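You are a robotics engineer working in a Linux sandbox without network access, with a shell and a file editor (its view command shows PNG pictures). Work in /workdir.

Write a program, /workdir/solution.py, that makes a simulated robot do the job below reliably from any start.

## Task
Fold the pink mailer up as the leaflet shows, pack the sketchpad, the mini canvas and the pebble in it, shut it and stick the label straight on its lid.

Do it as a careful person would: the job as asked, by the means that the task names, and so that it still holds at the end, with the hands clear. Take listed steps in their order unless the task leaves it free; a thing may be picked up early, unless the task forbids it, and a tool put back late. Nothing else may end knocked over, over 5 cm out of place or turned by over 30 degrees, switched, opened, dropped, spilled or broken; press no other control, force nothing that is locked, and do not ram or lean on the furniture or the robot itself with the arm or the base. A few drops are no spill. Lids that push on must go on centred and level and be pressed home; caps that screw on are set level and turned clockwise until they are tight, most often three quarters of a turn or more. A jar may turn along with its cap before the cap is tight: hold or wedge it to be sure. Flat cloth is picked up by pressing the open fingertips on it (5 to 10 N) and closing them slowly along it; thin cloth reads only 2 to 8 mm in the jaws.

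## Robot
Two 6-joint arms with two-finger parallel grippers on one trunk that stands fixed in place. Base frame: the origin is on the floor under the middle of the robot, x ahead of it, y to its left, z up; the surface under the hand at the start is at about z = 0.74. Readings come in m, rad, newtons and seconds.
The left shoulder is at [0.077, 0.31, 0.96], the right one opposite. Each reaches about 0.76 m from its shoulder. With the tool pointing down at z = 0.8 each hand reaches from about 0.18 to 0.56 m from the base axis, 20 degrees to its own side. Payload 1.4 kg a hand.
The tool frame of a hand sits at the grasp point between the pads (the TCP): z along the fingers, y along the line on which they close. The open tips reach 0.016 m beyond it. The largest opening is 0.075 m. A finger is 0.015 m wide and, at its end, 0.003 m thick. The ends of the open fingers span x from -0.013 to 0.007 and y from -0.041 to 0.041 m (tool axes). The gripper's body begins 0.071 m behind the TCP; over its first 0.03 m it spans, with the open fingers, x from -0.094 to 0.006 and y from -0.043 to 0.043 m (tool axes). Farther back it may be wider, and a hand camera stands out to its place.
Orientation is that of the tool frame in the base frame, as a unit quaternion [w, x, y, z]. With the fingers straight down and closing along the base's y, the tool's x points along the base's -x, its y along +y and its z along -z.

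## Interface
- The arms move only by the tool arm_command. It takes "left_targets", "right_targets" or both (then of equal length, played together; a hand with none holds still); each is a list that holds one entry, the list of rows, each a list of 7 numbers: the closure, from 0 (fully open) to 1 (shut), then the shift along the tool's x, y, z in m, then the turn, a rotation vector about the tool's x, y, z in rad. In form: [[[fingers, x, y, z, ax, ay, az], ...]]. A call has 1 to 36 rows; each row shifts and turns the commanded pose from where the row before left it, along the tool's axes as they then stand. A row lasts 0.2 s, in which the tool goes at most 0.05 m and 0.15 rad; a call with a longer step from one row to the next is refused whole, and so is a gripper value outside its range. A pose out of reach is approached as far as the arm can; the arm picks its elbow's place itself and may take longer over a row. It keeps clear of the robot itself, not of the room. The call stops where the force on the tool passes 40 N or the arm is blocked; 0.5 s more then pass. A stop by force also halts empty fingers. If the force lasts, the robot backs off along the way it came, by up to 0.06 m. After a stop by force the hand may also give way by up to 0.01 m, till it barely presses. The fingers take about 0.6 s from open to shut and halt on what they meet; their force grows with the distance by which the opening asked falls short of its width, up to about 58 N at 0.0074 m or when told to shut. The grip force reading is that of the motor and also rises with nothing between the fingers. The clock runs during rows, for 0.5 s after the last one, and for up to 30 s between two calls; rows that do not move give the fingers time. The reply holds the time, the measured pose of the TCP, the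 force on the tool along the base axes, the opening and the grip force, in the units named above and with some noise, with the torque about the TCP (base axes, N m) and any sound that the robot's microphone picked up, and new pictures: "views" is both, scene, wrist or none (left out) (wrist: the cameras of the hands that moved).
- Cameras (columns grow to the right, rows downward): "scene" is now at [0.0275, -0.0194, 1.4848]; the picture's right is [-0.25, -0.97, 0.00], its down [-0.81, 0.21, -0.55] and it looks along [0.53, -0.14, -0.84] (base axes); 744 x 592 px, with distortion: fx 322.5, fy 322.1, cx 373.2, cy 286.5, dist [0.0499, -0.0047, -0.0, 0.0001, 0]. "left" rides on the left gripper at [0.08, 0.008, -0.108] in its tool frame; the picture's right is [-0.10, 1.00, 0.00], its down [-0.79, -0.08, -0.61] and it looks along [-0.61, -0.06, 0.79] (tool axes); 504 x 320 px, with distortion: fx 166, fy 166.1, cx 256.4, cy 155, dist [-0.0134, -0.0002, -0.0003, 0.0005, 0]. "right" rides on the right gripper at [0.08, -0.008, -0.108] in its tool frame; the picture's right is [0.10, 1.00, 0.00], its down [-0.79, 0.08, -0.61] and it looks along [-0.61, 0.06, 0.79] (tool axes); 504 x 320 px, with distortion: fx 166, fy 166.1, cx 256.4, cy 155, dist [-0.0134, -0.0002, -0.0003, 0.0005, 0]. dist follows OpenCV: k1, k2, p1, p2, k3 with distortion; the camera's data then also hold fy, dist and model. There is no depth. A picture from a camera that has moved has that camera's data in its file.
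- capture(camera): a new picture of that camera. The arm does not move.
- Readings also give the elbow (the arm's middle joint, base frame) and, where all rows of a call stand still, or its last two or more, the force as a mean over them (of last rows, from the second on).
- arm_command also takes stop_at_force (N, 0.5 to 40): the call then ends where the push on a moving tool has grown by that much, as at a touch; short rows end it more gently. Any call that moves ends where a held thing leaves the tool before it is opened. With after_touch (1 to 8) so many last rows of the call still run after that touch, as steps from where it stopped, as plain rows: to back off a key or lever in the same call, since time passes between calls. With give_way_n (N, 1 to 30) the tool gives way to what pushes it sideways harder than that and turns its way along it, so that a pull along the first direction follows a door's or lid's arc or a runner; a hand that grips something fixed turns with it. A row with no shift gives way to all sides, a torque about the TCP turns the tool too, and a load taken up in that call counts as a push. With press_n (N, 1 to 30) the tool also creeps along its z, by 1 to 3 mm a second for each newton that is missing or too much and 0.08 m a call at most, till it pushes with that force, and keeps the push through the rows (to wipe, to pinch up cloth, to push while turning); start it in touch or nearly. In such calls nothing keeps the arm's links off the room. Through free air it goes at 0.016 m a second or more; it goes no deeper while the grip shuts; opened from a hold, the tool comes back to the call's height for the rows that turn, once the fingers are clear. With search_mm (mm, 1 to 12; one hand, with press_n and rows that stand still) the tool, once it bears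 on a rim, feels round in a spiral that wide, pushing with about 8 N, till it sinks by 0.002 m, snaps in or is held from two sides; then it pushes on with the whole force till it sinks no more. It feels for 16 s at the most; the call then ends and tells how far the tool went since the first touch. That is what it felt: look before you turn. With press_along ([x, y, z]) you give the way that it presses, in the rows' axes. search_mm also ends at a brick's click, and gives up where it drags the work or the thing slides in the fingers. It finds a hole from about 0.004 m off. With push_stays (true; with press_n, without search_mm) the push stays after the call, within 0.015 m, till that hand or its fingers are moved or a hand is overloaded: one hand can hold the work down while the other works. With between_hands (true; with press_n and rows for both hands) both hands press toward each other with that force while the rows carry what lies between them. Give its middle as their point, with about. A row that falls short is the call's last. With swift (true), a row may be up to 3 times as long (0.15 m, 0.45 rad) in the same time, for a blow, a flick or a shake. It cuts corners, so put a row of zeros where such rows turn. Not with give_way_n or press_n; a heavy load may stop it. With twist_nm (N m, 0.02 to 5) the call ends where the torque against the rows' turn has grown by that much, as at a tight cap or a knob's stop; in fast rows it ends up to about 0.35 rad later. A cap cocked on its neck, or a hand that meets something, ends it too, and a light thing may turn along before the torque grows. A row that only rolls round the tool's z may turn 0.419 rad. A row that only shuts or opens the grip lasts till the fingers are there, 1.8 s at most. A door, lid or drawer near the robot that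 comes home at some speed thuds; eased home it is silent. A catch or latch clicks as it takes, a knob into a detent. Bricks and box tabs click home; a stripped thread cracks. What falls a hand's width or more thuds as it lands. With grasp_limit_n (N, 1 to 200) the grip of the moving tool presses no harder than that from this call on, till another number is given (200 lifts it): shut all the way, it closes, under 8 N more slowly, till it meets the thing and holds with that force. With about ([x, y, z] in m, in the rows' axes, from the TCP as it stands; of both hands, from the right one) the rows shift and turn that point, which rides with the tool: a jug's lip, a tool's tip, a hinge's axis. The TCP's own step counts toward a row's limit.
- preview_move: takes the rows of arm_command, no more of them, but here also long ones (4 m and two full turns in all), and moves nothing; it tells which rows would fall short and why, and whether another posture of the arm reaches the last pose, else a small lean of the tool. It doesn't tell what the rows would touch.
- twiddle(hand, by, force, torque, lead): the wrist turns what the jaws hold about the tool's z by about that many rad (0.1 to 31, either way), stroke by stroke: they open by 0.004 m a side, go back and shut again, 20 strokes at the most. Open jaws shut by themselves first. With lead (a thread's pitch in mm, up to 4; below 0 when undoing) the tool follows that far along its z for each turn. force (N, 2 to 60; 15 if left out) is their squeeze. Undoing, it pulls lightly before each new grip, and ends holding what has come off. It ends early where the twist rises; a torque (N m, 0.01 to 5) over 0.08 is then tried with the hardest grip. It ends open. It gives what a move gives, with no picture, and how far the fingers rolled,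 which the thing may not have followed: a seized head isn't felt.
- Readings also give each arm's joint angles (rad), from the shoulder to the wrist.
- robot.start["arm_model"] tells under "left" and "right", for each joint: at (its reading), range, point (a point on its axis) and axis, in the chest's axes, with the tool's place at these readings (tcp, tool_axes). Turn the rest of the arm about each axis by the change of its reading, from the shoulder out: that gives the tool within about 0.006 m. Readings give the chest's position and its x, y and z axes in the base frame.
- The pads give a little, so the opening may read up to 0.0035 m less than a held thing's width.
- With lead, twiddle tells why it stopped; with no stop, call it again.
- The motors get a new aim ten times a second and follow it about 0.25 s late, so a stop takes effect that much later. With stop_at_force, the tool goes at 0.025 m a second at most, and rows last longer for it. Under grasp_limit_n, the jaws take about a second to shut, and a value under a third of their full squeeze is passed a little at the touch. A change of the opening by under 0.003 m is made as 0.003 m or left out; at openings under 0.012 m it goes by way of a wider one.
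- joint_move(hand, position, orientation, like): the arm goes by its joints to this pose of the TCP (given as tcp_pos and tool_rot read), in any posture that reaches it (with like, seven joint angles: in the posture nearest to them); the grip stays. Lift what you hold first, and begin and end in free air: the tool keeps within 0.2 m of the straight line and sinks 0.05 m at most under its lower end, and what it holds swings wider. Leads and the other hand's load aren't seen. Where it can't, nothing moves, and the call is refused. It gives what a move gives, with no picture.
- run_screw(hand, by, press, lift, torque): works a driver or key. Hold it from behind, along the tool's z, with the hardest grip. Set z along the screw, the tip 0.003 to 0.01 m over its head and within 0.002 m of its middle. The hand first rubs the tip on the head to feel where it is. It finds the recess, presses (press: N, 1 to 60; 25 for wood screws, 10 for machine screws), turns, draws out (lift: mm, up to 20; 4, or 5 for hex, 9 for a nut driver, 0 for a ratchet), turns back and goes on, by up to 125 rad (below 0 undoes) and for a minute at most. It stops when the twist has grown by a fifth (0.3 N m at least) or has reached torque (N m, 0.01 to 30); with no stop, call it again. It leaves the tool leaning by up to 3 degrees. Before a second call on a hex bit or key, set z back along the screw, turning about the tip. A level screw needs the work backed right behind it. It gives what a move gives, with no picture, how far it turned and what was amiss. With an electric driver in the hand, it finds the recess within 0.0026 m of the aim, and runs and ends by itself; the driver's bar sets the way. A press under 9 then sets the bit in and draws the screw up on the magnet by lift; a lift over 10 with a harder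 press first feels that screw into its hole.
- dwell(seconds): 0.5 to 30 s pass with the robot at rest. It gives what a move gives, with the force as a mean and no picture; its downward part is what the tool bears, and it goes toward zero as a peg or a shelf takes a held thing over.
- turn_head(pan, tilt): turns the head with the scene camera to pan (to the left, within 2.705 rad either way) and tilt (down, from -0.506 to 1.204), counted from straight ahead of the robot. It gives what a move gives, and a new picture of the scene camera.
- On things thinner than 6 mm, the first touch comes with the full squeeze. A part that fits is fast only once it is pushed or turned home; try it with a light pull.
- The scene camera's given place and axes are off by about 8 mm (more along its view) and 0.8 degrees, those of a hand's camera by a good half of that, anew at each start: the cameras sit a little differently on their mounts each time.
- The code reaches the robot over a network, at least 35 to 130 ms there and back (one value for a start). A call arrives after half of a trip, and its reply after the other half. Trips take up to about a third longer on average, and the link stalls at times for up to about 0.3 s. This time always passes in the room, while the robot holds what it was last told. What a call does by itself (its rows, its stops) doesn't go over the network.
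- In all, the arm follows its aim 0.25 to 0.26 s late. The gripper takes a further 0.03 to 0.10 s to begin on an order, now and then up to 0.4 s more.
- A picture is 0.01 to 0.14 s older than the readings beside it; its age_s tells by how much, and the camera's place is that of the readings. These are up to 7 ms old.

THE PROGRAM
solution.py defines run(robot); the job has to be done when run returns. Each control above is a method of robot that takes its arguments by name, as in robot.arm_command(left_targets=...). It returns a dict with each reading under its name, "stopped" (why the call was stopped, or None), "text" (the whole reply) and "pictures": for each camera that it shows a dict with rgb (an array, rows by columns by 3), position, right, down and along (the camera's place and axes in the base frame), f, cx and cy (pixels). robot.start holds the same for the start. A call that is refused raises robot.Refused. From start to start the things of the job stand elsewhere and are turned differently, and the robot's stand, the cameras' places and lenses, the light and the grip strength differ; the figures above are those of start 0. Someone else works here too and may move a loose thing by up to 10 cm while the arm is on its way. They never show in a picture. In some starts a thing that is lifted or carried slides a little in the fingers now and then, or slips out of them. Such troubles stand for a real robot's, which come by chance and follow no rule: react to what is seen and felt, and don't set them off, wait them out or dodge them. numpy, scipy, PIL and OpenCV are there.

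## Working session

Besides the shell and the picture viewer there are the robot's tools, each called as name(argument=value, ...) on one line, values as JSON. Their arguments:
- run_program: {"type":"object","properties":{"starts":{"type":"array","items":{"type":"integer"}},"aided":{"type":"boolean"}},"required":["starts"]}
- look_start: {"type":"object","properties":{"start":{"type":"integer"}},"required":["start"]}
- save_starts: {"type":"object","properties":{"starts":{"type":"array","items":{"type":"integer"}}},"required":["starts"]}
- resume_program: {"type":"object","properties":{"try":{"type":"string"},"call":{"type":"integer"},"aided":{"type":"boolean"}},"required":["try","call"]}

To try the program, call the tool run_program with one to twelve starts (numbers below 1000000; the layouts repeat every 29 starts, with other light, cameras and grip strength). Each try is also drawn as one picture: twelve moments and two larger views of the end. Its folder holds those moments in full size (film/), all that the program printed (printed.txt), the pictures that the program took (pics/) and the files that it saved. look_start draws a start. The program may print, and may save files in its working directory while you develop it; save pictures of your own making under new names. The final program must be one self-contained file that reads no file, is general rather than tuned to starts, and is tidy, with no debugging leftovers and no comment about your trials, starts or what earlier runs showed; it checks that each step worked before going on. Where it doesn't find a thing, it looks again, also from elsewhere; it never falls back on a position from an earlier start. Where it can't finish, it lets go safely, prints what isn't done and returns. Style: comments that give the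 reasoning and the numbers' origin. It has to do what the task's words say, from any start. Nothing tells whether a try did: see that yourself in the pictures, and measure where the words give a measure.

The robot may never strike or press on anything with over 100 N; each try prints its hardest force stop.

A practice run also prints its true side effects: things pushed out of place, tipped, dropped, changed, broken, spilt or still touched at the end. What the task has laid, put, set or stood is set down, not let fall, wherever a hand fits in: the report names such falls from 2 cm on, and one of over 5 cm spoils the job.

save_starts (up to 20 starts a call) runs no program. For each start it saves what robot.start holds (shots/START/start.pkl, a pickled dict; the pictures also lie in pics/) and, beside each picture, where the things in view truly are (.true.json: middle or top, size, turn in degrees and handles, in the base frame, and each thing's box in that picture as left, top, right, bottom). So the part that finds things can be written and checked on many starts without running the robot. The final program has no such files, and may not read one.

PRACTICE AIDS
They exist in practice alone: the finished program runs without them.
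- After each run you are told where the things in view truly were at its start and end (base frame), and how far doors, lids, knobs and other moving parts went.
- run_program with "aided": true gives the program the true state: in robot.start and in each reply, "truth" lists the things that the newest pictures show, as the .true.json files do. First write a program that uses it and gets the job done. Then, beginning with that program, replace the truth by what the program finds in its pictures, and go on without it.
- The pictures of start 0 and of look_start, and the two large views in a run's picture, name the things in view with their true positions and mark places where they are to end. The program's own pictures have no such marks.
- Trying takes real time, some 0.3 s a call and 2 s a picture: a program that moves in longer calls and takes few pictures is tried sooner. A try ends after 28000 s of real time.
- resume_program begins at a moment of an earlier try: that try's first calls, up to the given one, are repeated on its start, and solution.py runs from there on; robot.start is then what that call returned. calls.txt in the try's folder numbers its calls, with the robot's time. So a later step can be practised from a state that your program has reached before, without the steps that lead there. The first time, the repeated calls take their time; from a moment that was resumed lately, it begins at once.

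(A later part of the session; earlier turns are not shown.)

```bash
cd /workdir; cat src/fold.py
```

```text
# ------------------------------------------------------------------------------------------- creasing the flat blank
#
# Every crease springs back, so each flap is first bent well past the angle at which it is needed. Flat card offers
# nothing to grip: a hand stands astride the crease, one fingertip pressing the panel beside it and the other on the
# table beyond the flap, closes till it holds the flap by its edge, and rolls over the first fingertip.

EAR_LENGTH, INNER_LENGTH = .0557, .062


def astride(G, s, X, Y, pitch):
    """Makes waypoints for a hand astride the crease at (s X, Y): the inner fingertip u beyond it, the hand leaning inwards.

    The push acts at the inner fingertip, or with share 0 between the two.
    """
    def W(u, lean, gap, up=0, force=0, share=1, **pace):
        # A leaning finger touches with a corner, which lifts the middle of its end.
        Z = CARD + .003 * sin(max(lean, 0)) + .008 * abs(sin(pitch)) * cos(lean) + up
        w = way(G.box.frame, [s * (X + u), Y, Z], FRONT, (-s * lean, pitch), (-s, 0, 0), gap, push=downward(force), **pace)
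        across = np.array([0, (share - 1) * w.at[1], 0])
        w.tip, w.at = w.tip @ pose(p=across), w.at + across
        return w

    G.need(G.desk.margin(apply(G.box.frame, [s * (X + .07), Y, 0])), .008, .025, "the table's edge")
    return W


def unhand(G, arm, W, lean):
    G.move(arm, W(-.004, lean - 5, OPEN, force=10), W(-.004, 15, OPEN, force=4), W(-.009, 0, OPEN, .008))


def first_stroke(G, arm, W, size, lean):
    """Lifts a flat flap. The jaws close by position, since friction at the pressed tips would stall a light grip."""
    u = (size - OPEN) / 2 - .001
    G.move(arm, W(u, -4, OPEN, .015), W(u, -4, OPEN, speed=.04), W(u, -4, OPEN, force=16, share=0),
           W(-.004, -4, size + .004, force=18, share=.4, grip=size - .001, speed=.03, wait=2), squeeze=HARD)
    G.move(arm, W(-.003, -3, size + .002, force=20, grip=0, wait=2), squeeze=10)
    held = size if G.rehearsing else arm.opening
    G.move(arm, W(-.003, 8, held, force=20, grip=0, turn=.25), W(-.003, lean, held - .004, force=15, grip=0, turn=.5))
    unhand(G, arm, W, lean)


def lift_flap(G, arm, s, pitch):
    """Bends an inner side wall up a little, so that a finger can get under the side flap later."""
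    # Between ears that stand, the gripper's body only fits if the fingers are near the front.
    W = astride(G, s, .1631, -.035 * (max(G.box.angle[ear(t, s)] for t in WALL) > 30), pitch)
    G.jump(arm, W(-.007, 0, OPEN, .075, wait=1))
    look(G, arm, loose={('inner', s): 3})
    G.box.expect({('inner', s): 6}, {('inner', s): 18})
    first_stroke(G, arm, W, INNER_LENGTH, 47)
    G.move(arm, W(-.009, 0, OPEN, .075, wait=1))
    check(G, arm, .006)


def raise_ear(G, arm, s, t, pitch):
    """Strokes an ear up till it slides between the pads, and then presses it down on its wall.

    Only that leaves it upright. An ear that leans out would come down on the side flap and press its set out.
    """
    name, W = ear(t, s), astride(G, s, .09, t * .085, pitch)

    def over(angle, force, share):
        # The inner fingertip stays on the wall beyond the ear's end, while the outer one pushes the ear 40 mm up.
        u, Z = polar(.04, angle) + polar(.002, angle - 90) + (.059, -CARD / 2)
        return W(-.059, math.degrees(math.atan2(Z, u)), math.hypot(u, Z), force=force, share=share, speed=.08, turn=.45)

    G.jump(arm, W(-.009, 0, OPEN, .075, wait=1))
    look(G, arm, loose={name: 5})
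    start = G.box.angle[name]
    G.box.expect({name: 8}, {name: 88}, {name: 70}, {name: 45}, {name: 25})
    if start < 10:
        first_stroke(G, arm, W, EAR_LENGTH, 58)
    elif start < 62:
        G.move(arm, W(-.009, 0, OPEN, .012))
    for stroke in range(0 if start >= 62 else 1 if G.rehearsing else 4):
        G.move(arm, W(-.009, 0, OPEN, speed=.04), W(-.009, 0, OPEN, force=20),
               W(-.009, 0, .008 if stroke else .056, force=20, grip=0, speed=.03, wait=3), squeeze=9)
        held = .045 if G.rehearsing else arm.opening
        G.move(arm, W(-.009, 0, held, force=20, grip=0), W(-.006 if held > .02 else -.01, 58, max(CARD, held - .006), force=16, grip=0, turn=.55))
        by_its_faces = arm.opening < .01
        unhand(G, arm, W, 58)
        if by_its_faces:
            break
    G.move(arm, W(-.045, 0, OPEN, .012), W(-.059, 8, OPEN, .008), W(-.059, 8, OPEN, speed=.04), W(-.059, 14, OPEN, force=12),
           *[over(angle, 14 + 5 * u, .5 * u) for u, angle in zip(np.linspace(0, 1, 6), np.linspace(92, 170, 6))], squeeze=HARD)
    G.say('flat', arm)  #dev
    G.move(arm, over(150, 12, .2), over(120, 10, 0), W(-.059, 22, OPEN, force=6), W(-.059, 12, OPEN), W(-.048, 0, OPEN, .02),
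           W(-.045, 0, OPEN, .075, wait=1))
    check(G, arm, .008)


def flat_jobs(box):
    """What is left to do on the flat blank: (step, its arguments after the arm), the side flaps first."""
    if max(box.angle['front'], box.angle['back']) > 12:
        return []
    flaps = [(lift_flap, (s,)) for s in (1, -1) if box.angle['inner', s] < 11 and not hooked(box, s)]
    return flaps + [(raise_ear, (s, t)) for s in (1, -1) for t in (1, -1) if box.angle[ear(t, s)] < 79]


def flat_job(G, step, where):
    G.do(step, [(arm, *where, pitch) for arm in G.arms[::-1] for pitch in PITCHES])


def crease_blank(G):
    """Does one of these jobs: where the blank lies, if there is room for it, or else after moving the blank."""
    jobs = flat_jobs(G.box)
    for job in jobs:
        if G.ease_of(flat_job, *job, floor=.6):
            return flat_job(G, *job)
    if max(G.box.angle[ear(t, s)] for t in WALL for s in WALL) > 55:
        return arrange(G, (.41, -.22, -90), lambda G: flat_job(G, *jobs[0]))
    G.do(flat_job, [job for job in jobs if job[0] is raise_ear])


# ------------------------------------------------------------------------------------------------------ the side flaps

def creased(box, s):
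    return box.angle['top', s] + box.angle['inner', s] > 42


def hooked(box, s):
    return box.angle['outer', s] > 32 or creased(box, s)


def on_outer(outer, r=.0632, off=0):
    """The point r up an outer wall that is raised by so many degrees, and off it outwards, in the terms of at_side."""
    return [0, CARD / 2] + r * np.array([-cos(outer), sin(outer)]) - off * np.array([sin(outer), cos(outer)])


def hold_base(G, arm, X, Y, lean):
    def W(up, **pace):
        return way(G.box.frame, [X, Y, .004 + up], FRONT, lean, gap=0, **pace)

    G.jump(arm, W(.09))
    G.move(arm, W(.015 + .09 * sin(G.box.angle['base'])), W(0, speed=.04), W(0, push=downward(16)))
    G.box.bend({'base': 0})
    arm.let_go = lambda: G.move(arm, W(.005), W(.09))


def hook_flap(G, arm, s, pitch):
    """Gets a finger under the side flap's lifted edge and swings the flap up past upright; it then rests at 44 degrees."""
    def W(u, Z, lean, **pace):
        return way(G.box.frame, [s * (.0931 + u), 0, Z + .008 * abs(sin(pitch))], FRONT, (s * lean, pitch), (s, 0, 0), .035, **pace)

    G.jump(arm, W(.15, .075, 40, wait=1))
    look(G, arm, loose={('inner', s): 4, ('outer', s): 3})
    G.box.expect({('outer', s): 7, ('inner', s): 4}, {('outer', s): 43}, {('outer', s): 22})
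    arc = [W(*polar(.108, a) + (0, CARD / 2), 40 - a / 8, push=(-2 * s * sin(a), 0, 2 * cos(a)), speed=.1) for a in range(12, 109, 12)]
    G.move(arm, W(.15, .015, 40), W(.145, .008, 40, speed=.05), W(.11, .008, 40, speed=.06), *arc,
           W(.02, .115, 25, speed=.1), W(.06, .13, 30), W(.11, .14, 35, wait=1))
    check(G, arm)


def crease_top(G, arm, s, pitch, lean):
    """Breaks the crease at the top of an outer wall. It is the stiffer of the two there and would stay straight in the roll.

    The jaws slide down over the inner wall and grip right up to that crease, so that a turn of the hand bends it alone.
    """
    W = at_side(G.box, s, -.03, pitch)

    def V(outer, slope, gap, out=0, force=0, **pace):
        middle, across = on_outer(outer) + out * np.array([-cos(slope), sin(slope)]), polar(gap / 2, 90 - slope)
        return W(middle + across, middle - across, force, share=.5, **pace)

    outer = G.box.angle['outer', s]
    G.jump(arm, V(outer, outer + 12, .045, .09, wait=1))
    look(G, arm, loose={('outer', s): 4, ('inner', s): 4})
    outer = G.box.angle['outer', s]
    G.box.expect({('outer', s): 8, ('top', s): 6, ('inner', s): 6}, {('outer', s): 20, ('top', s): 48, ('inner', s): 16},
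                 {('outer', s): 10, ('top', s): 5, ('inner', s): 30})
    G.move(arm, V(outer, outer + 10, .045, .04), V(outer, outer + 8, .036, .012, speed=.08, wait=1))
    G.move(arm, G.trimmed(arm, V(outer, outer + 6, .036, -.001, speed=.04)))
    G.clasp(arm, 0, 30)
    G.move(arm, *[V(outer + u * (12 - outer), outer + 6 + u * (84 + lean - outer), CARD, -.001 * (1 - u), 5 * u, grip=0, turn=.5)
                  for u in (.25, .5, .75, 1)])
    G.say('bend', arm)  #dev
    G.move(arm, V(24, 108, CARD, force=3, grip=0), V(24, 92, CARD, grip=0, turn=.5), V(24, 92, .035), V(24, 80, .04, .1, wait=1),
           squeeze=HARD)
    check(G, arm, .008)


def hook_left(G):
    G.do(hold_base, [(G.right, X, 0, (lean, pitch)) for X, lean in ((.04, 15), (.065, 30)) for pitch in PITCHES[:4]])
    G.do(hook_flap, [(G.left, -1, pitch) for pitch in PITCHES])
    G.release(G.right)


def crease_side(G, s, arms):
    G.do(crease_top, [(arm, s, pitch, lean) for arm in arms for lean in (32, 26) for pitch in (-8, -15, -22, -30)])


# ------------------------------------------------------------------------------------------- the front and back walls

def raise_wall(G, arm, s, t, first, last, keep):
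    """Bends a wall up by its ear in strokes, in each of which the hand's pitch goes from first to last.

    With keep, the hand stays on the ear with the wall upright; else the wall is left resting at about 35 degrees.
    """
    box, name, W = G.box, WALL[t], functools.partial(on_ear, G.box, s, t)
    loose = {name: 6, ear(t, s): 6}

    def V(angle, *height_and_jaws, **pace):
        return W(angle, first - t * (angle - start), *height_and_jaws, **pace)

    G.jump(arm, W(box.angle[name], -5, .06, True, wait=1))
    look(G, arm, loose=loose)
    G.move(arm, W(box.angle[name], first / 2, .035, True))
    for stroke in range(5):
        start = box.angle[name]
        bend = min(98, start + abs(last - first))
        # The card lags the hand by some 4 degrees, and the lid's weight takes 4 from where the back wall rests.
        rest = max(start, rest_after(bend - 4) - 4 * (t > 0))
        box.expect(loose, {name: rest})
        G.move(arm, V(start, 0, True, speed=.08), V(start, wait=1))
        confirm_grip(G, arm, 'the ear')
        final = keep and bend > 88
        if final:
            # The other hand has kept the blank from rocking between the strokes, and has to be gone before this one.
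            G.release(G.other(arm))
            G.park(G.other(arm))
        G.move(arm, *[V(a, push=downward(6), turn=.5) for a in np.linspace(start, bend, 5)[1:]])
        G.say('stroke', arm)  #dev
        if final:
            G.need(bend, 85, 96, 'the strokes are too short')
            box.bend({name: bend - 6})
            arm.let_go = lambda: G.move(arm, V(bend - 4), V(bend - 4, 0, True), V(bend - 4, .05, True), W(90, -25, .1, True))
            return
        G.move(arm, *[V(a, push=downward(3)) for a in np.linspace(bend, rest + 2, 3)[1:]], V(rest), V(rest, 0, True))
        box.bend({name: rest})
        if not keep and (rest > 33 or stroke == 3):
            G.need(rest, 22, 33, 'the strokes are too short')
            G.move(arm, V(rest, .03, True), W(rest, -5, .06, True, wait=1))
            return check(G, arm, .006)
        sight(G, arm, loose=loose)
    raise Trouble('the back wall does not come upright')


def hold_ear(G, arm, s, pitch):
    """Takes the upright back wall over by its other ear."""
    def W(wall, *height_and_jaws, **pace):
        return on_ear(G.box, s, 1, wall, pitch + 90 - wall, *height_and_jaws, **pace)

    G.jump(arm, W(90, .07, True, wait=1))
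    # An ear that leans out may have pressed the side flap down.
    look(G, arm, loose={'front': 3, 'back': 4, ear(1, s): 5, ('outer', s): 5, 'lid': 3}, guesses=[{}, {('outer', s): 5}])
    wall = G.box.angle['back']
    G.move(arm, W(wall, .03, True), W(wall, 0, True, speed=.08), W(wall, wait=1))
    confirm_grip(G, arm, 'the ear')
    G.move(arm, W(93, push=downward(10)))
    G.box.bend({'back': 89})
    arm.let_go = lambda: G.move(arm, W(91), W(91, 0, True), W(91, .09, True))


def capture(G, arm, s, tilt):
    """Holds both walls upright with one hand, its fingertips on the top edges of the two ears of one side.

    One fingertip presses on the front ear's edge towards the wall's crease, so that it doesn't slip, and drags the front
    wall up; then the other one lands on the back ear.
    """
    box = G.box

    def edge(t, wall):
        out = .024 * cos(box.angle[ear(t, s)]) * np.interp(wall, (70, 92), (1, .4))
        return np.r_[s * (.0905 + out), on_wall(t, wall, .024, .061)]

    def W(a, b, wall=92, **pace):
        # The hand leans away from the other one at first, but not at the end, where its wrist would ride up on the lid.
        return pair(box.frame, a, b, (s, 0, 0), (s * np.interp(wall, (45, 80), (12, tilt)), 0), **pace)

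    def V(wall, off=0, force=0, up=0, **pace):
        # The fingertip is 21 degrees ahead of the wall, as seen from the crease.
        radial, onward = np.r_[0, polar(1, 159 - wall)], np.r_[0, polar(1, 69 - wall)]
        p = edge(-1, wall) + off * radial + up * UP
        return W(p, p + np.r_[0, polar(gap, 6)], wall, push=.08 * max(0, wall - start) * onward - force * radial, **pace)

    gap, start = length(edge(1, 92) - edge(-1, 92)), box.angle['front']
    G.jump(arm, V(start, .012, up=.03, wait=1))
    look(G, arm, loose={'front': 4, 'back': 3, ear(-1, s): 4, ear(1, s): 4})
    start = box.angle['front']
    G.move(arm, V(start, .012), V(start, speed=.04), V(start, force=4, speed=.03), V(start + 15, force=7, speed=.05),
           *[V(wall, force=8, speed=.06) for wall in np.linspace(start + 15, 92, 4)[1:]])
    G.say('one', arm)  #dev
    # A finger that has missed the edge sinks by as much as it was to push, or is held back by the wall.
    if not G.rehearsing and (arm.lag[2] < -.006 or length(arm.lag) > .014) and not FAKE:
        raise Trouble('the finger has slipped off the front ear')
    a, b = edge(-1, 92), edge(1, 92)
    G.move(arm, W(a, b, share=.2, push=(0, 2, -14), turn=.3), W(a, b, share=.5, push=downward(20), grip=gap - .005))
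    box.bend({'front': 90, 'back': 90})
    arm.let_go = lambda: withdraw(G, arm, OPEN, .08)


def roll_side(G, arm, s, pitch, lean):
    """Raises an outer wall, rolls the inner one over the ears, and pushes it down till its tabs click into the base."""
    box, W = G.box, at_side(G.box, s, -.015, pitch)
    flap = ('outer', s), ('top', s), ('inner', s)

    def inner_tip(p, gap, lean, *push, **pace):
        return W(p, p - polar(gap, lean), *push, **pace)

    def outer_tip(q, gap, lean, *push, **pace):
        return W(q + polar(gap, lean), q, *push, **pace)

    def under(outer, off=0, force=0, **pace):
        # While the wall is flatter than the fingers, their side lifts its upper edge; later their tips push on its face.
        tilt = np.interp(outer, (30, 100), (lean, 25))
        normal, reach = min(tilt, 90 - outer), np.interp(outer, (40, 80), (.024, .014))
        inwards, Z = on_outer(outer) + polar(reach, normal - 90) - polar(np.interp(outer, (40, 60), (.008, .004)) + off, normal)
        return inner_tip((inwards, max(Z, .006)), .001, tilt, force, outer - 90, grip=0, **pace)

    def across(Z, gap, force=0, lean=0, inwards=.0034, **pace):
        return outer_tip((inwards, Z) - polar(gap / 2, lean), gap, lean, force, share=.5, **pace)

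    def level():
        return .016 if G.rehearsing else apply(arm.tcp, TIP)[2] - TABLE

    def hear_click():
        if 'click' in G.heard and s not in box.locked:
            box.locked = (*box.locked, s)
            box.bend({**dict.fromkeys((*flap, ear(-1, s), ear(1, s)), 90), 'front': 88, 'back': 88})
            box.expect({'front': 3, 'back': 3})
            G.release(G.other(arm))
            G.park(G.other(arm))

    G.heard = ''
    G.jump(arm, inner_tip((-.08, .085), .04, lean - 6, wait=1))
    look(G, arm, .004, {'front': 4, 'back': 4, flap[0]: 6, flap[1]: 4, flap[2]: 6}, box.guesses)
    if min(box.angle['front'], box.angle['back']) < 76:
        raise Trouble('the walls have fallen back')
    box.expect(dict.fromkeys(flap, 8), *[dict(zip(flap, angles)) for angles in ((49, 55, 58), (49, 56, 34), (90, 73, 106), (45, 50, 15))])
    start = box.angle[flap[0]]
    if start < 38:
        # The shut fingers lift the outer wall from below and bend it past upright, so that it comes to rest half up.
        G.move(arm, inner_tip((-.078, .045), .001, lean), under(start, .014, speed=.08), under(start, .004, speed=.04),
               *[under(outer, force=3, speed=.08) for outer in np.linspace(start, 102, 6)[1:]],
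               under(70), under(45, .002), inner_tip((-.06, .05), .001, lean))
    if rolled(box.angle, s):
        G.move(arm, across(.095, .034, lean=10), across(.05, .034), across(.018, .034, speed=.08, wait=1))
    else:
        # One finger pushes the outer wall up and the other one the inner wall over; the hand turns upright and goes down.
        G.move(arm, inner_tip((-.043, .075), .044, lean - 2, wait=1), *[
            outer_tip(on_outer(outer, r, off), gap, tilt, *push, speed=.08) for outer, r, off, gap, tilt, *push in (
                (50, .056, .006, .044, lean - 2, 2, 20), (70, .052, .002, .044, 38, 4, 10), (90, .05, .0015, .038, 35, 5, 20),
                (90, .044, .002, .036, 14, 4, 60), (90, .03, .002, .036, 0, 5, 90))],
               outer_tip((-.002, .018), .034, 0, 5, speed=.06, wait=2))
    # The tabs rub over the base on their way to the slots. They only get there if the jaws shut low down and don't push.
    Z = level()
    G.move(arm, outer_tip((-.002, Z), .034, 0), across(Z - .002, SIDE_WALL, grip=0, wait=3), squeeze=HARD)
    G.say('shut', arm)  #dev
    upright = G.rehearsing or arm.opening < .0115 or FAKE
    for squeeze in (10, 6):
        if upright and 'click' not in G.heard:
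            # Jaws that are eased slide down, and their friction takes the inner wall along.
            Z = level()
            G.move(arm, across(Z, SIDE_WALL, grip=0), across(Z - .005, SIDE_WALL, 20, grip=0, wait=2), squeeze=squeeze)
    Z = level()
    G.move(arm, across(Z, SIDE_WALL, grip=0), across(Z, .022, wait=1))
    hear_click()
    G.move(arm, across(.045, .022), across(.083, .022, lean=10), squeeze=HARD)
    if upright:
        # The tabs catch with the wall's top still 7 degrees short of level, and 20 N on it take them the rest of the way.
        G.move(arm, across(.082, .003, 0, 10, .0065, wait=1), across(.069, .003, 0, 10, .0065, speed=.04),
               across(.067, .003, 20, 10, .0065, wait=2), across(.07, .003, 0, 10, .0065), across(.09, .003, 0, 10, .0065))
        G.heard += 'click' * (G.rehearsing or FAKE)
        hear_click()
    G.move(arm, outer_tip((-.025, .115), .04, 10, share=.5, wait=1))
    sight(G, arm, .006, box.loose, box.guesses)


def raise_front(G):
    G.do(raise_wall, [(G.right, 1, -1, first, last, False) for first, last in ((-35, 25), (-30, 25), (-25, 25), (-20, 25), (-25, 18))])


def roll_left(G):
    G.do(roll_side, [(G.left, -1, pitch, lean) for lean in (44, 36) for pitch in (-25, -19, -31)])


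def lock_left(G):
    """The walls only stay up once a side is locked, so the right hand keeps them up while the left one rolls its side."""
    left, right = G.arms
    G.do(hold_base, [(left, -.015, -.025, (-12, pitch)) for pitch in (-27, -33)])
    G.do(raise_wall, [(right, 1, 1, first, last, True) for first, last in ((25, -42), (25, -34), (18, -42), (32, -28))])
    G.do(hold_ear, [(left, -1, pitch) for pitch in (-33, -38, -43, -27)])
    G.do(capture, [(right, 1, tilt) for tilt in (3, 6)])
    for _ in range(3):
        roll_left(G)
        if G.box.locked:
            return
    raise Trouble('the left side has not clicked')


def lock_right(G):
    if not hooked(G.box, 1):
        G.do(hook_flap, [(G.right, 1, pitch) for pitch in (-16, -8, -24, 0)])
    if hooked(G.box, 1) and not creased(G.box, 1):
        crease_side(G, 1, [G.right])
    if creased(G.box, 1):
        G.do(roll_side, [(G.right, 1, pitch, lean) for lean in (44, 36) for pitch in (-22, -30, -15)])
```

```bash
cd /workdir; cat src/main.py src/model.py src/place.py src/dev.py
```

```text
# ----------------------------------------------------------------------------------------------------------- the job

def next_step(G):
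    """The first thing that the state of the job still calls for: (what it is, how often it may be tried, the step).

    The places wished for are those at which both arms reach that step best.
    """
    box = G.box
    if -1 not in box.locked:
        if rolled(box.angle, -1):
            return 'locking the left side', 5, lambda G: arrange(G, (.4, -.12, -110), roll_left)
        if flat_jobs(box):
            return 'creasing the blank', 16, crease_blank
        if not hooked(box, -1):
            return 'raising the left flap', 4, lambda G: arrange(G, (.42, -.15, -85), hook_left)
        if not creased(box, -1):
            return 'creasing the left flap', 4, lambda G: arrange(G, (.42, -.15, -90), lambda G: crease_side(G, -1, G.arms))
        if box.angle['front'] < 28:
            return 'raising the front wall', 5, lambda G: arrange(G, (.425, -.14, -80), raise_front)
        return 'locking the left side', 5, lambda G: arrange(G, (.4, -.12, -130), lock_left)
    if 1 not in box.locked:
        return 'locking the right side', 6, lambda G: with_holder(G, -1, (.42, -.15, -90), lock_right, (-25, -32))
    for name in GOODS:
        if name in G.desk.things:
            return 'packing the ' + name, 8, lambda G: pack_goods(G, name)
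    if box.angle['lid'] < 80:
        if box.angle['tuck'] < 30:
            return 'folding the tuck flap', 4, lambda G: with_holder(G, 1, (.44, -.18, -80), tuck_in)
        for s, wish in ((-1, (.375, -.08, -90)), (1, (.385, -.1, -103))):
            if box.angle['wing', s] < 85:
                return 'folding the wings', 8, lambda G: with_holder(G, -s, wish, lambda G: wing_in(G, s))
        return 'shutting the lid', 4, shut_for_label
    if 'label' in G.desk.things:
        return 'laying the label', 4, lambda G: label_box(G, label_grips(G))
    if not G.labelled:
        return 'pressing the label on', 3, press_label
    return None


def let_go(G):
    """Takes both hands off whatever they hold or touch."""
    for arm in G.arms:
        try:
            if arm.load and holds_goods(G, arm):
                arm.rebase(0)
                G.move(arm, way_to(pose(p=.05 * UP) @ arm.tcp, 0))
                arm.put_back()
            elif arm.let_go:
                G.release(arm)
            elif apply(arm.tcp, TIP)[2] < TABLE + .17:
                arm.rebase(arm.grip)
                withdraw(G, arm, min(OPEN, arm.opening + .02), .05)
        except Trouble as trouble:
            print('  letting go:', trouble)
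        arm.load = 0
    G.desk.heed()


def regroup(G):
    """After trouble: lets go, and finds out anew where the mailer is and how it has been left."""
    let_go(G)
    box = G.box
    if not box.locked and box.angle['front'] > 12:
        # Walls that neither a hand nor a rolled side holds have fallen back, and the blank may have rocked onto its lid.
        front = min(box.angle['front'], 46)
        fallen = [{'front': front, 'back': back, 'base': base} for back, base in ((42, 0), (42, 42), (20, 20), (0, 0))]
        box.expect({**dict.fromkeys(NAMES[5:], 5), **box.loose, 'front': 8, 'back': 8, 'base': 5},
                   *[{**guess, **walls} for guess in box.guesses
                     for walls in ([{'front': 84, 'back': 84}] if rolled({**box.angle, **guess}, -1) else fallen)])
    box.bend(box.guesses[0])
    find_mailer(G, 40)
    box.expect(box.loose)
    x, y, _ = box.place
    G.do(overview, [(G.right, x - dx, y - dy, lean) for dy in (.12, .2) for dx in (.05, .1) for lean in (-20, 0)])
    check(G, G.right)


def run(robot):
    G, tries, lost = Rig(robot), collections.Counter(), survey
    G, tries, lost = begin(G, tries, lost)  #dev
    while True:
        what, allowed, step = ('looking round', 12, lost) if lost else next_step(G) or (None, 0, None)
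        G.mark(what, tries, lost)  #dev
        if step is None:
            for arm in G.arms:
                G.park(arm)
            return print('done')
        tries[what] += 1
        if tries[what] > allowed:
            let_go(G)
            return print('not done: stuck at', what)
        try:
            step(G)
            lost = None
        except Trouble as trouble:
            print(f'{what}: {trouble}')
            lost = lost or regroup


# -------------------------------------------------------------------------------------------------------- the mailer

TABLE = .74
CARD, SIDE_WALL = .003, .0098                # the latter is the outer wall, the ears and the inner wall
WALL = {-1: 'front', 1: 'back'}


def ear(t, s):
    return WALL[t] + ' ear', s


def panels():
    """The flat blank in mm, as measured in close pictures of it.

    name: (parent, a point of the crease, the way the panel extends from it, its cut edges as chains of points)
    The base has an angle too: the lid's weight rocks it up about its back crease when the back wall is part way up.
    """
    def mirrored(chain):
        return [(-x, y) for x, y in chain[::-1]]

    def corners(*points):
        return [[p] for p in points]

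    front = [(90, -122)] + [(10 * cos(a), -122 + 10 * sin(a)) for a in (0, 30, 60)]
    tuck = [(77.5, 236.6)] + [(57.5 + 20 * cos(a), 275 + 20 * sin(a)) for a in (0, 22.5, 45, 67.5, 90)]
    blank = {'base': (None, (0, 59), (0, -1), corners((93.1, -59), (93.1, 59), (-93.1, 59), (-93.1, -59))),
             'front': ('base', (0, -59), (0, -1), [[(90, -59)], front + [(0, -112)] + mirrored(front), [(-90, -59)]]),
             'back': ('base', (0, 59), (0, 1), corners((90, 59), (90, 121.5), (-90, 121.5), (-90, 59))),
             'lid': ('back', (0, 121.5), (0, 1), corners((82, 121.5), (82, 236.6), (-82, 236.6), (-82, 121.5))),
             'tuck': ('lid', (0, 236.6), (0, 1), [tuck + mirrored(tuck)])}
    back_ear = [(90, 61), (145.7, 61), (145.7, 104), (122, 120), (90, 120)]
    wing = [(82, 125), (100, 133), (117, 146), (130, 160), (137, 174), (137, 212), (82, 230)]
    for s in (-1, 1):
        for name, parent, x, chains in [
                ('front ear', 'front', 90, [[(x, -y) for x, y in back_ear]]),
                ('back ear', 'back', 90, [back_ear]),
                ('outer', 'base', 93.1, [[(93.1, -60.5), (156.3, -60.5)], [(156.3, 60.5), (93.1, 60.5)]]),
                ('top', ('outer', s), 156.3, corners((156.3, -60.5), (163.1, -56), (163.1, 56), (156.3, 60.5))),
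                ('inner', ('top', s), 163.1, [[(163.1, -56), (225.2, -54), (225.2, 54), (163.1, 56)]]),
                ('wing', 'lid', 82, [wing])]:
            blank[name, s] = parent, (s * x, 0), (s, 0), [[(s * px, py) for px, py in chain] for chain in chains]
    return blank


PANELS = panels()
NAMES = list(PANELS)
OUTLINES = [np.vstack(chains) / 1000 for *_, chains in PANELS.values()]
SLOTS = [[(s * x, t * y) for x, y in ((85, 20), (85, 44), (88.5, 44), (88.5, 20), (85, 20))]
         for s in (-1, 1) for t in (-1, 1)]


def inside(points, outline):
    """Which of the points lie within the polygon (by counting crossings)."""
    a, b = outline, np.roll(outline, 1, axis=0)
    x, y = points[:, :1], points[:, 1:2]
    passes = (a[:, 1] > y) != (b[:, 1] > y)
    return (passes & (x < a[:, 0] + (y - a[:, 1]) * (b[:, 0] - a[:, 0]) / (b[:, 1] - a[:, 1] + 1e-12))).sum(1) % 2 == 1


def around(outline, step):
    """Points along a polygon, at most a step apart."""
    return np.vstack([np.linspace(a, b, 1 + int(length(b - a) / step), endpoint=False)
                      for a, b in zip(outline, np.roll(outline, -1, axis=0))])


def spread_over(outline, step):
    """Points on a polygon's rim and within it, with z = 0."""
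    lines = [np.arange(low + step, high - step / 2, step) for low, high in zip(outline.min(axis=0), outline.max(axis=0))]
    grid = np.dstack(np.meshgrid(*lines)).reshape(-1, 2)
    return np.pad(np.vstack([around(outline, step), grid[inside(grid, outline)]]), ((0, 0), (0, 1)))


def rectangle(width, depth):
    return np.array([(1, 1), (-1, 1), (-1, -1), (1, -1)]) * [width / 2, depth / 2]


SURFACES = [spread_over(outline, .018) for outline in OUTLINES]


def panel_poses(angles):
    """The pose of each panel's middle plane in the mailer's frame, for the creases' angles in the order of NAMES."""
    poses = {}
    for (name, (parent, point, outward, _)), angle in zip(PANELS.items(), angles):
        R = rot(math.radians(angle) * np.array([outward[1], -outward[0], 0.]))
        p = np.array([*point, 0]) / 1000
        poses[name] = poses.get(parent, pose(p=[0, 0, CARD / 2])) @ pose(R, p - R @ p)
    return np.array(list(poses.values()))


def card_points(angles):
    return np.vstack([apply(T, points) for T, points in zip(panel_poses(angles), SURFACES)])


def on_table(x, y, yaw):
    return pose(spin(yaw), [x, y, TABLE])


def place_of(T):
    return np.array([T[0, 3], T[1, 3], heading_of(T)])


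def rolled(angle, s):
    return angle['outer', s] > 75


def rest_after(bend):
    """Where a crease springs back to: it is elastic up to 23 degrees and keeps two thirds of what goes beyond."""
    return max(0, .68 * (bend - 23))


class Mailer:
    """What is known of the mailer: its place (x, y, heading of its X) and the angles of its creases."""

    def __init__(self, place):
        self.place, self.angle, self.locked = np.array(place, float), dict.fromkeys(NAMES, 0.), ()
        self.loose, self.guesses = {}, [{}]

    @property
    def frame(self):
        return on_table(*self.place)

    def bend(self, angles):
        self.angle = {**self.angle, **angles}

    def expect(self, loose, *guesses):
        """Notes which angles the coming move puts in doubt, and how it may leave them: as it should, or otherwise."""
        self.loose, self.guesses = loose, [*guesses, {name: self.angle[name] for name in loose}]

    def points(self, frame=None):
        return apply(self.frame if frame is None else frame, card_points(tuple(self.angle.values())))


# ------------------------------------------------------------------------------------- holding and moving the mailer

PITCHES = (0, -8, 8, -16, 16, -24, -32)      # a hand's lean towards the lid, the likelier ones first


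def withdraw(G, arm, gap, back):
    """Takes the push off, opens the jaws to that gap and draws the hand back along its fingers."""
    tcp = arm.aim.tcp
    G.move(arm, way_to(tcp, arm.aim.grip), way_to(tcp, gap), way_to(tcp @ pose(p=-back * UP), gap), squeeze=HARD)


def press(G, arm, force):
    G.move(arm, Way(arm.aim.tip, arm.aim.at, arm.aim.grip, downward(force)))


def on_wall(t, wall, y, z):
    """Y and Z of an ear's point that is y from its wall and z up it, when that wall is raised by so many degrees."""
    return t * (.059 + z * cos(wall) - y * sin(wall)), CARD / 2 + z * sin(wall) + y * cos(wall)


def on_ear(box, s, t, wall, pitch, up=0, opened=False, **pace):
    """The waypoint for a grip on an ear's middle. Open jaws straddle the ear where it leans at rest."""
    Y, Z = on_wall(t, wall, .036, .036)
    X = .0905 + opened * cos(box.angle[ear(t, s)]) * np.interp(wall, (0, 90), (.046, .034))
    return way(box.frame, [s * X, Y + up * sin(pitch), Z + up * cos(pitch)], FRONT, (0, pitch),
               gap=opened * np.interp(wall, (0, 90), (.05, .032)), **pace)


def confirm_grip(G, arm, what, least=.0006, most=.005):
    if not G.rehearsing and not least < arm.opening < most and not FAKE:
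        raise Trouble(what + ' is not in the jaws')


def at_side(box, s, Y, pitch):
    """Makes waypoints for work on a side wall.

    The fingertips are at p and q, each given as (inwards from the wall's crease, up); the push slopes down from inwards.
    """
    def W(p, q, force=0, slope=90, **pace):
        a, b = ([s * (.0931 - inwards), Y, Z] for inwards, Z in (p, q))
        return pair(box.frame, a, b, FRONT, (0, pitch), push=force * np.array([-s * cos(slope), 0, -sin(slope)]), **pace)
    return W


def weigh_place(G, frame, least=.004):
    """Rehearses the mailer itself at a place: clear of other things, and with no more than a corner of its base off the table."""
    points = G.box.points(frame)
    G.need(cKDTree(G.desk.points).query(points, distance_upper_bound=.05)[0].min(), least, .025, 'the card meets things')
    G.need(min(map(G.desk.margin, apply(frame, spread_over(OUTLINES[0], 1)))), -.03, .015, "the table's edge")


def slide(G, arm, place):
    """Slides the mailer, which the hand holds, to a new place. The pads hold it rigidly, so it follows the hand."""
    hand, goal = inv(G.box.frame) @ arm.aim.tip, on_table(*place)
    count = steps(arm.aim.tip, goal @ hand, .04, .2)
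    tips = [between(arm.aim.tip, goal @ hand, (k + 1) / count) for k in range(count)]
    if G.rehearsing:
        for tip in tips:
            G.box.place = place_of(tip @ inv(hand))
            weigh_place(G, G.box.frame)
            G.move(arm, Way(tip, arm.aim.at, arm.aim.grip))
    else:
        press(G, arm, 0)
        before = inv(arm.tcp) @ G.box.frame
        G.move(arm, Way(tips[-1], arm.aim.at, arm.aim.grip, speed=.09, turn=.35))
        G.box.place = place_of(arm.tcp @ before)
        G.doubt[30:, 30:] += np.diag([.004, .004, 2]) ** 2
    G.box.place[2] = place[2] + wrap(G.box.place[2] - place[2])


def drag(G, arm, s, t, pitch, place):
    """Moves the blank by an ear that stands."""
    box, loose = G.box, {ear(t, s): 6, WALL[t]: 3}

    def W(*height_and_jaws, **pace):
        return on_ear(box, s, t, box.angle[WALL[t]] - t * box.angle['base'], pitch, *height_and_jaws, **pace)

    G.jump(arm, W(.06, True, wait=1))
    look(G, arm, .006, loose)
    G.move(arm, W(.03, True), W(0, True, speed=.08), W(wait=1))
    confirm_grip(G, arm, 'the ear')
    slide(G, arm, place)
    G.move(arm, W(0, True), W(.06, True, wait=1))
    look(G, arm, .006, loose)


def on_side(box, s, pitch, Z, gap, **pace):
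    """The waypoint astride a rolled side wall, near its front, out of the lid's way."""
    return at_side(box, s, -.022, pitch)([.0034 + gap / 2, Z], [.0034 - gap / 2, Z], share=.5, **pace)


def side_release(G, arm, s, pitch):
    W = functools.partial(on_side, G.box, s, pitch)
    return lambda: G.move(arm, W(.04, SIDE_WALL, grip=0), W(.04, .03), W(.12, .035))


def hold_side(G, arm, s, pitch):
    W = functools.partial(on_side, G.box, s, pitch)
    if arm.hold == (s, pitch):
        return
    G.release(G.other(arm))
    G.jump(arm, W(.11, .045, wait=1))
    look(G, arm, .008, {'lid': 3, ('wing', s): 3})
    card = G.box.points()
    G.need(hand_gap(W(.04, .02).tcp, .02, card[card[:, 2] > TABLE + .08]), -.003, .006, 'the lid')
    G.move(arm, W(.08, .035), W(.04, .035, speed=.1), W(.04, SIDE_WALL, grip=0, wait=2))
    confirm_grip(G, arm, 'the side wall', .004, .016)
    arm.hold, arm.let_go = (s, pitch), side_release(G, arm, s, pitch)


def carry(G, arm, s, pitch, place):
    hold_side(G, arm, s, pitch)
    slide(G, arm, place)
    G.release(arm)


def remoteness(place, other):
    """How far apart two places of the mailer are; 5 cm count as much as 25 degrees."""
    return length((np.asarray(place) - other) / (.05, .05, 25))


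def transfer(G, goal):
    """Brings the mailer to a place, in stages if one grip doesn't reach all the way."""
    for _ in range(3):
        here = G.box.place
        if remoteness(here, goal) < .4:
            return
        sides = [s for s in WALL if rolled(G.box.angle, s)]
        if sides:
            step, grips = carry, [(G.arms[s > 0], s, pitch) for pitch in (-30, -22, -38, -44) for s in sides]
        else:
            step, grips = drag, [(arm, s, t, pitch) for pitch in (-8, -20, 5) for t in (1, -1) for s in (1, -1)
                                 for arm in G.arms[::-1] if G.box.angle[ear(t, s)] > 55 and (t > 0 or G.box.angle['base'] < 5)]
        stages = [here + np.multiply(share, goal - here) for share in (1, (1, 1, .4), (.4, .4, 1), .5, (1, 0, .5), (0, 1, .5))]
        G.do(step, [(*grip, stage) for stage in stages for grip in grips],
             [2 * (stage is not stages[0]) + .3 * remoteness(stage, goal) + .7 * k / len(grips)
              for stage in stages for k in range(len(grips))])
    G.need(1 - remoteness(G.box.place, goal), 0, .5, 'the mailer can not be brought there')


def places_near(G, wish):
    """Places for the mailer and their costs, which grow with the distance from the wish; staying put saves a move."""
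    places = [wish + np.array(d) for d in itertools.product((-.06, -.04, -.02, 0, .02, .04), np.arange(-.24, .07, .03),
                                                            np.arange(-45, 46, 9))]
    return [G.box.place] + places, np.array([.35 * remoteness(G.box.place, wish) - .4]
                                            + [.35 * remoteness(place, wish) for place in places])


def make_room(G, wish, work):
    """Brings the mailer to the place nearest to the wish that gives room for some work."""
    def work_at(G, place):
        G.box.place = place
        work(G)

    def bring_there(G, place):
        if place is not G.box.place:
            weigh_place(G, on_table(*place))
        G.need(G.ease_of(work_at, place, floor=G.floor), 0, 1, G.why)
        transfer(G, place)

    places, costs = places_near(G, wish)
    transfer(G, *G.choose(bring_there, [(place,) for place in places], costs))


def arrange(G, wish, work):
    make_room(G, wish, work)
    work(G)


def with_holder(G, s, wish, work, pitches=(-35, -42, -28)):
    """The same for work during which the other hand holds the side s; that hand also brings the box there."""
    arm = G.arms[s > 0]

    def hold_there(G, pitch, place):
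        hold_side(G, arm, s, pitch)
        if remoteness(place, G.box.place) > .2:
            slide(G, arm, place)
        press(G, arm, 8)
        work(G)

    def hold_it(G):
        G.do(hold_there, [(pitch, G.box.place) for pitch in pitches])

    places, costs = places_near(G, wish)
    try:
        best = G.choose(hold_there, [(pitch, place) for pitch in pitches for place in places],
                        np.concatenate([costs + .25 * k for k in range(len(pitches))]))
    except Trouble:
        return arrange(G, wish, hold_it)
    hold_there(G, *best)
import pickle, time, builtins, os
_LOG=open('log.txt','w'); _T0=time.time(); INFO={}; FAKE=False; STATE=None; STOP_AT=None; SAY=True; LOST_MAX=99
def print(*a):
    _LOG.write(' '.join(str(x) for x in a)+'\n'); _LOG.flush()
def f3(v, k=1000): return '[' + ' '.join('%.0f' % (k * x) for x in v) + ']'
TRUE={'front wall':'front','back wall':'back','lid':'lid','tuck flap':'tuck'}
for _w,_s in(('left',-1),('right',1)):
    for _a,_b in {'front ear':'front ear','back ear':'back ear','outer wall':'outer','wall top':'top','inner wall':'inner','lid wing':'wing'}.items(): TRUE[_w+' '+_a]=(_b,_s)
def short(n): return n if isinstance(n,str) else 'LR'[n[1]>0]+''.join(w[0] for w in n[0].split())
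class Rec:
    def __init__(S,robot):
        S._r=robot; S.start=robot.start; S.Refused=robot.Refused; S._f=open('rec.pkl','wb'); S.tr={}; S.n=0; S.t=0; S.fresh=set(); S._log('start',{},robot.start)
    def _log(S,n,k,r):
        d={a:b for a,b in r.items() if a!='pictures'}; S.t=r.get('t',S.t)
        d['pictures']={c:{a:b for a,b in p.items() if a!='rgb'} for c,p in r.get('pictures',{}).items()}
        for t in r.get('truth') or []: S.tr[t['name']]=t
        if d['pictures']: S.fresh={TRUE[t['name'][12:]] for t in r.get('truth') or [] if t['name'][12:] in TRUE}
        if not FAKE: pickle.dump((S.n,n,k,d),S._f); S._f.flush()
    def __getattr__(S,n):
        f=getattr(S._r,n)
        def g(**k):
            r=f(**k); S.n+=1; S._log(n,k,r); return r
        return g
def true_angles(G): return {TRUE[k[12:]]:t['now'] for k,t in G.robot.tr.items() if k[12:] in TRUE and 'now' in t}
def true_place(G):
    m=G.robot.tr.get('pink mailer'); return None if m is None else np.array([*m['centre'][:2],m['yaw']])
def trace(G,a,reply):
    M=G.box.frame; R=M[:3,:3].T; tip=apply(a.tcp,a.aim.at)
    snd=[l for l in reply['text'].split('\n') if not l.startswith(('t:','left','right','chest','head'))]
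    print(' .%d'%G.robot.n,a.side[0],f3(apply(inv(M),tip)),'e',f3(R@a.lag),f3(R@rotvec(a.tcp[:3,:3]@a.aim.tip[:3,:3].T),57.3),'F',f3(R@reply[a.side+'_force'],1),'g%.1f/%.0f'%(a.opening*1000,reply[a.side+'_finger_force']),' '.join(snd)[:130])
def _arg(a):
    if isinstance(a,Arm): return a.side[0].upper()
    if callable(a): return a.__name__
    if isinstance(a,(np.ndarray,tuple)): return '('+' '.join(map(_arg,a))+')'
    return a if isinstance(a,str) else '%.3g'%a
def trace_choice(G,step,best):
    if G.rehearsing: return
    e=G.ease_of(step,*best); print('>',step.__name__,*map(_arg,best),*(['ease %.2f'%(e-G.slack),G.why] if e<1 else []),'SLACK'*(G.slack>0))
def trace_route(G,arm,route,most):
    if most<-.004: print('ROUTE',arm.side,G.robot.n,'%.0f mm'%(most*1000),len(set(route)))
def trace_look(G,arm,view,fit,loose,good,d9):
    ta=true_angles(G); m=true_place(G); b=G.box; fresh=G.robot.fresh
    d=f3(b.place*[1,1,.001]) if m is None else 'dm[%.0f %.0f %.0f]'%((b.place[0]-m[0])*1000,(b.place[1]-m[1])*1000,wrap(b.place[2]-m[2]))
    print('look%d'%G.robot.n,'s' if arm is None else arm.side[0],'' if good else 'BAD','%d/%d'%(fit.hits,fit.misses),d,'d'+f3(d9[6:]*[1,1,.001]),'h'+f3(d9[:3])+'%.1f'%np.degrees(length(d9[3:6])),
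          ' '.join('%s=%.0f'%(short(n),b.angle[n])+('(%.0f)'%ta[n] if n in fresh else '') for n in NAMES if n in loose or (n in fresh and abs(ta[n]-b.angle[n])>7)))
    im=cv2.resize(view.rgb[...,::-1].astype(np.uint8),None,fx=1.5,fy=1.5,interpolation=cv2.INTER_CUBIC)
    for p,h,ms in zip(*INFO.get((fit.hits,fit.misses),([],[],[]))): cv2.circle(im,tuple(np.round(((p+.5)*1.5-.5)*16).astype(int).tolist()),16,(0,255,255) if h else (0,0,255) if ms else (255,0,0),-1,cv2.LINE_AA,4)
    INFO.clear(); cv2.imwrite('look%03d.jpg'%G.robot.n,im)
def trace_find(view,name,top,share):
    t=_G[0].robot.tr.get(name) if _G else None
    print('find',_G[0].robot.n if _G else '',name,'%.2f'%share,f3(top[:3,3]),'%.0f'%heading_of(top),'' if t is None else 'err'+f3(top[:2,3]-t['centre'][:2])+'%.0f'%wrap(heading_of(top)-t['yaw'],90))
def trace_chart(G,rgb,grid):
    im=np.ascontiguousarray(rgb[...,::-1].astype(np.uint8)); px=lambda P:np.round((np.asarray(P)[:,:2]-grid[0,0])/.005).astype(np.int32)
    cv2.polylines(im,[px(G.desk.outline)],True,(255,255,255),1)
    for n,c in G.desk.clouds.items():
        for p in px(c): cv2.circle(im,tuple(p.tolist()),0,{'leaflet':(255,0,0),'board':(0,255,255),'clutter':(0,0,255)}.get(n,(255,0,255)),-1)
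    cv2.imwrite('chart.png',np.rot90(im[:,50:250])[:,::-1])
def _say(G,txt,*arms):
    if G.rehearsing or FAKE or not SAY or not G.robot.tr: return
    o={}
    for a in arms:
        G.robot.capture(camera=a.side); ta=true_angles(G); o.update({short(n):round(ta[n]) for n in G.robot.fresh if abs(ta[n]-G.box.angle[n])>4})
    m=G.robot.tr['pink mailer']; print(txt,' '.join('%s=%s'%kv for kv in sorted(o.items())),'dm'+f3((true_place(G)-G.box.place)*[1,1,.001]),'tilt %d'%m['tilt'] if m['tilt']>1 else '')
Rig.say=_say
_G=[]; _MK=open('marks.pkl','wb')
class Stop(Exception): pass
def _mark(G,name,tries=None,lost=None):
    if G.rehearsing: return
    arms=[{k:(vars(v) if k=='aim' else None if k in('let_go','put_back') else v) for k,v in vars(a).items()} for a in G.arms]
    extra={k:v for k,v in vars(G).items() if k not in('robot','left','right','arms','box','desk')}
    pickle.dump(dict(name=name,n=G.robot.n,arms=arms,box=vars(G.box),desk=vars(G.desk),extra=extra,tr=G.robot.tr,tries=dict(tries or {}),lost=lost and lost.__name__),_MK); _MK.flush()
    print('== %s | call %d t %.0f real %.0f'%(name,G.robot.n,G.robot.t,time.time()-_T0),f3(G.box.place*[1,1,.001]))
    if STOP_AT and name and STOP_AT in name: raise Stop
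    if lost and tries['looking round']>=LOST_MAX: raise Stop
Rig.mark=_mark
_Rig_init=Rig.__init__
def _init(G,robot):
    global FAKE
    FAKE=type(robot).__name__=='Fake'
    if STATE:
        pic=dict(rgb=np.zeros((9,9,3)),along=[0,0,1],right=[1,0,0],position=[0,0,0],f=1,cx=1,cy=1)
        robot.start['pictures']=dict(left=pic,right=pic)
        for d in STATE['arms']:
            robot.start.setdefault(d['side']+'_opening',d['opening']); robot.start.setdefault(d['side']+'_joint angles',np.insert(d['q'],2,0))
    _Rig_init(G,Rec(robot)); _G.append(G)
Rig.__init__=_init
def begin(G,tries,lost):
    if STATE:
        for a,d in zip(G.arms,STATE['arms']):
            vars(a).update(d); a.aim=Way(None,TIP,0); vars(a.aim).update(d['aim'])
            if FAKE: G.robot._r.T[a.side]=a.told
            if a.hold: a.let_go=side_release(G,a,*a.hold)
        vars(G.box).update(STATE['box']); vars(G.desk).update(STATE['desk']); vars(G).update(STATE['extra']); G.robot.tr=dict(STATE['tr'],**({} if FAKE else G.robot.tr))
        G.robot.n=STATE['n']; lost=STATE['lost'] and globals()[STATE['lost']]
    return G,tries,lost
def fake_survey(G):
    if G.desk.outline is not None: return
    t=G.robot.tr; G.box.place=true_place(G); view=View(G.robot.start['pictures']['scene'])
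    for n,k in KINDS.items(): G.desk.note(n,pose(spin(t[n]['yaw']),[*t[n]['centre'][:2],TABLE+(LABEL_HEIGHT if n=='label' else BOARD+k.height)]))
    G.desk.board=G.desk.things['label']@pose(p=[0,-.069,0]); chart_table(G,view)
    x0=G.desk.outline[:,0].min(); G.desk.outline=np.float32([[x0,-.9],[x0,G.desk.outline[:,1].max()],[1,G.desk.outline[:,1].max()],[1,-.9]])
    G.desk.put('board',apply(G.desk.board,block(.16,.36,-.076,-.075,step=.015)))
    G.desk.put('leaflet',[(x0+.47,y,TABLE+z) for y in np.arange(-.4,.1,.015) for z in np.arange(0,.3,.04)])
    G.desk.put('clutter',[(x,-.68,TABLE+z) for x in np.arange(.3,.8,.015) for z in (0,.05)])
_run=run
def run(robot):
    import traceback
    try: _run(robot)
    except Stop: pass
    except Exception: print('CRASH',traceback.format_exc()[-900:])
def trace_packed(G,arm,name):
    if G.rehearsing or FAKE or not G.robot.tr: return
    G.robot.capture(camera=arm.side); t=G.robot.tr; M=on_table(*true_place(G))
    print('packed',name,f3(apply(inv(M),t[name]['centre'])),'%.0f'%wrap(t[name]['yaw']-heading_of(M),90),'tilt %d'%t[name].get('tilt',0))
def trace_label(G,flat,seen):
    t=G.robot.tr.get('label'); s=inv(G.box.frame)@seen
    print('label flat',f3(flat[:3,3]),'%.1f'%wrap(heading_of(flat),180),'seen',f3(s[:3,3]),'%.1f'%wrap(heading_of(s),180),'tilt %.0f'%np.degrees(np.arccos(s[2,2])),
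          *(['true',f3(apply(inv(on_table(*true_place(G))),t['centre'])),'%.1f'%wrap(t['yaw']-true_place(G)[2],180),t.get('tilt')] if t else []))
```

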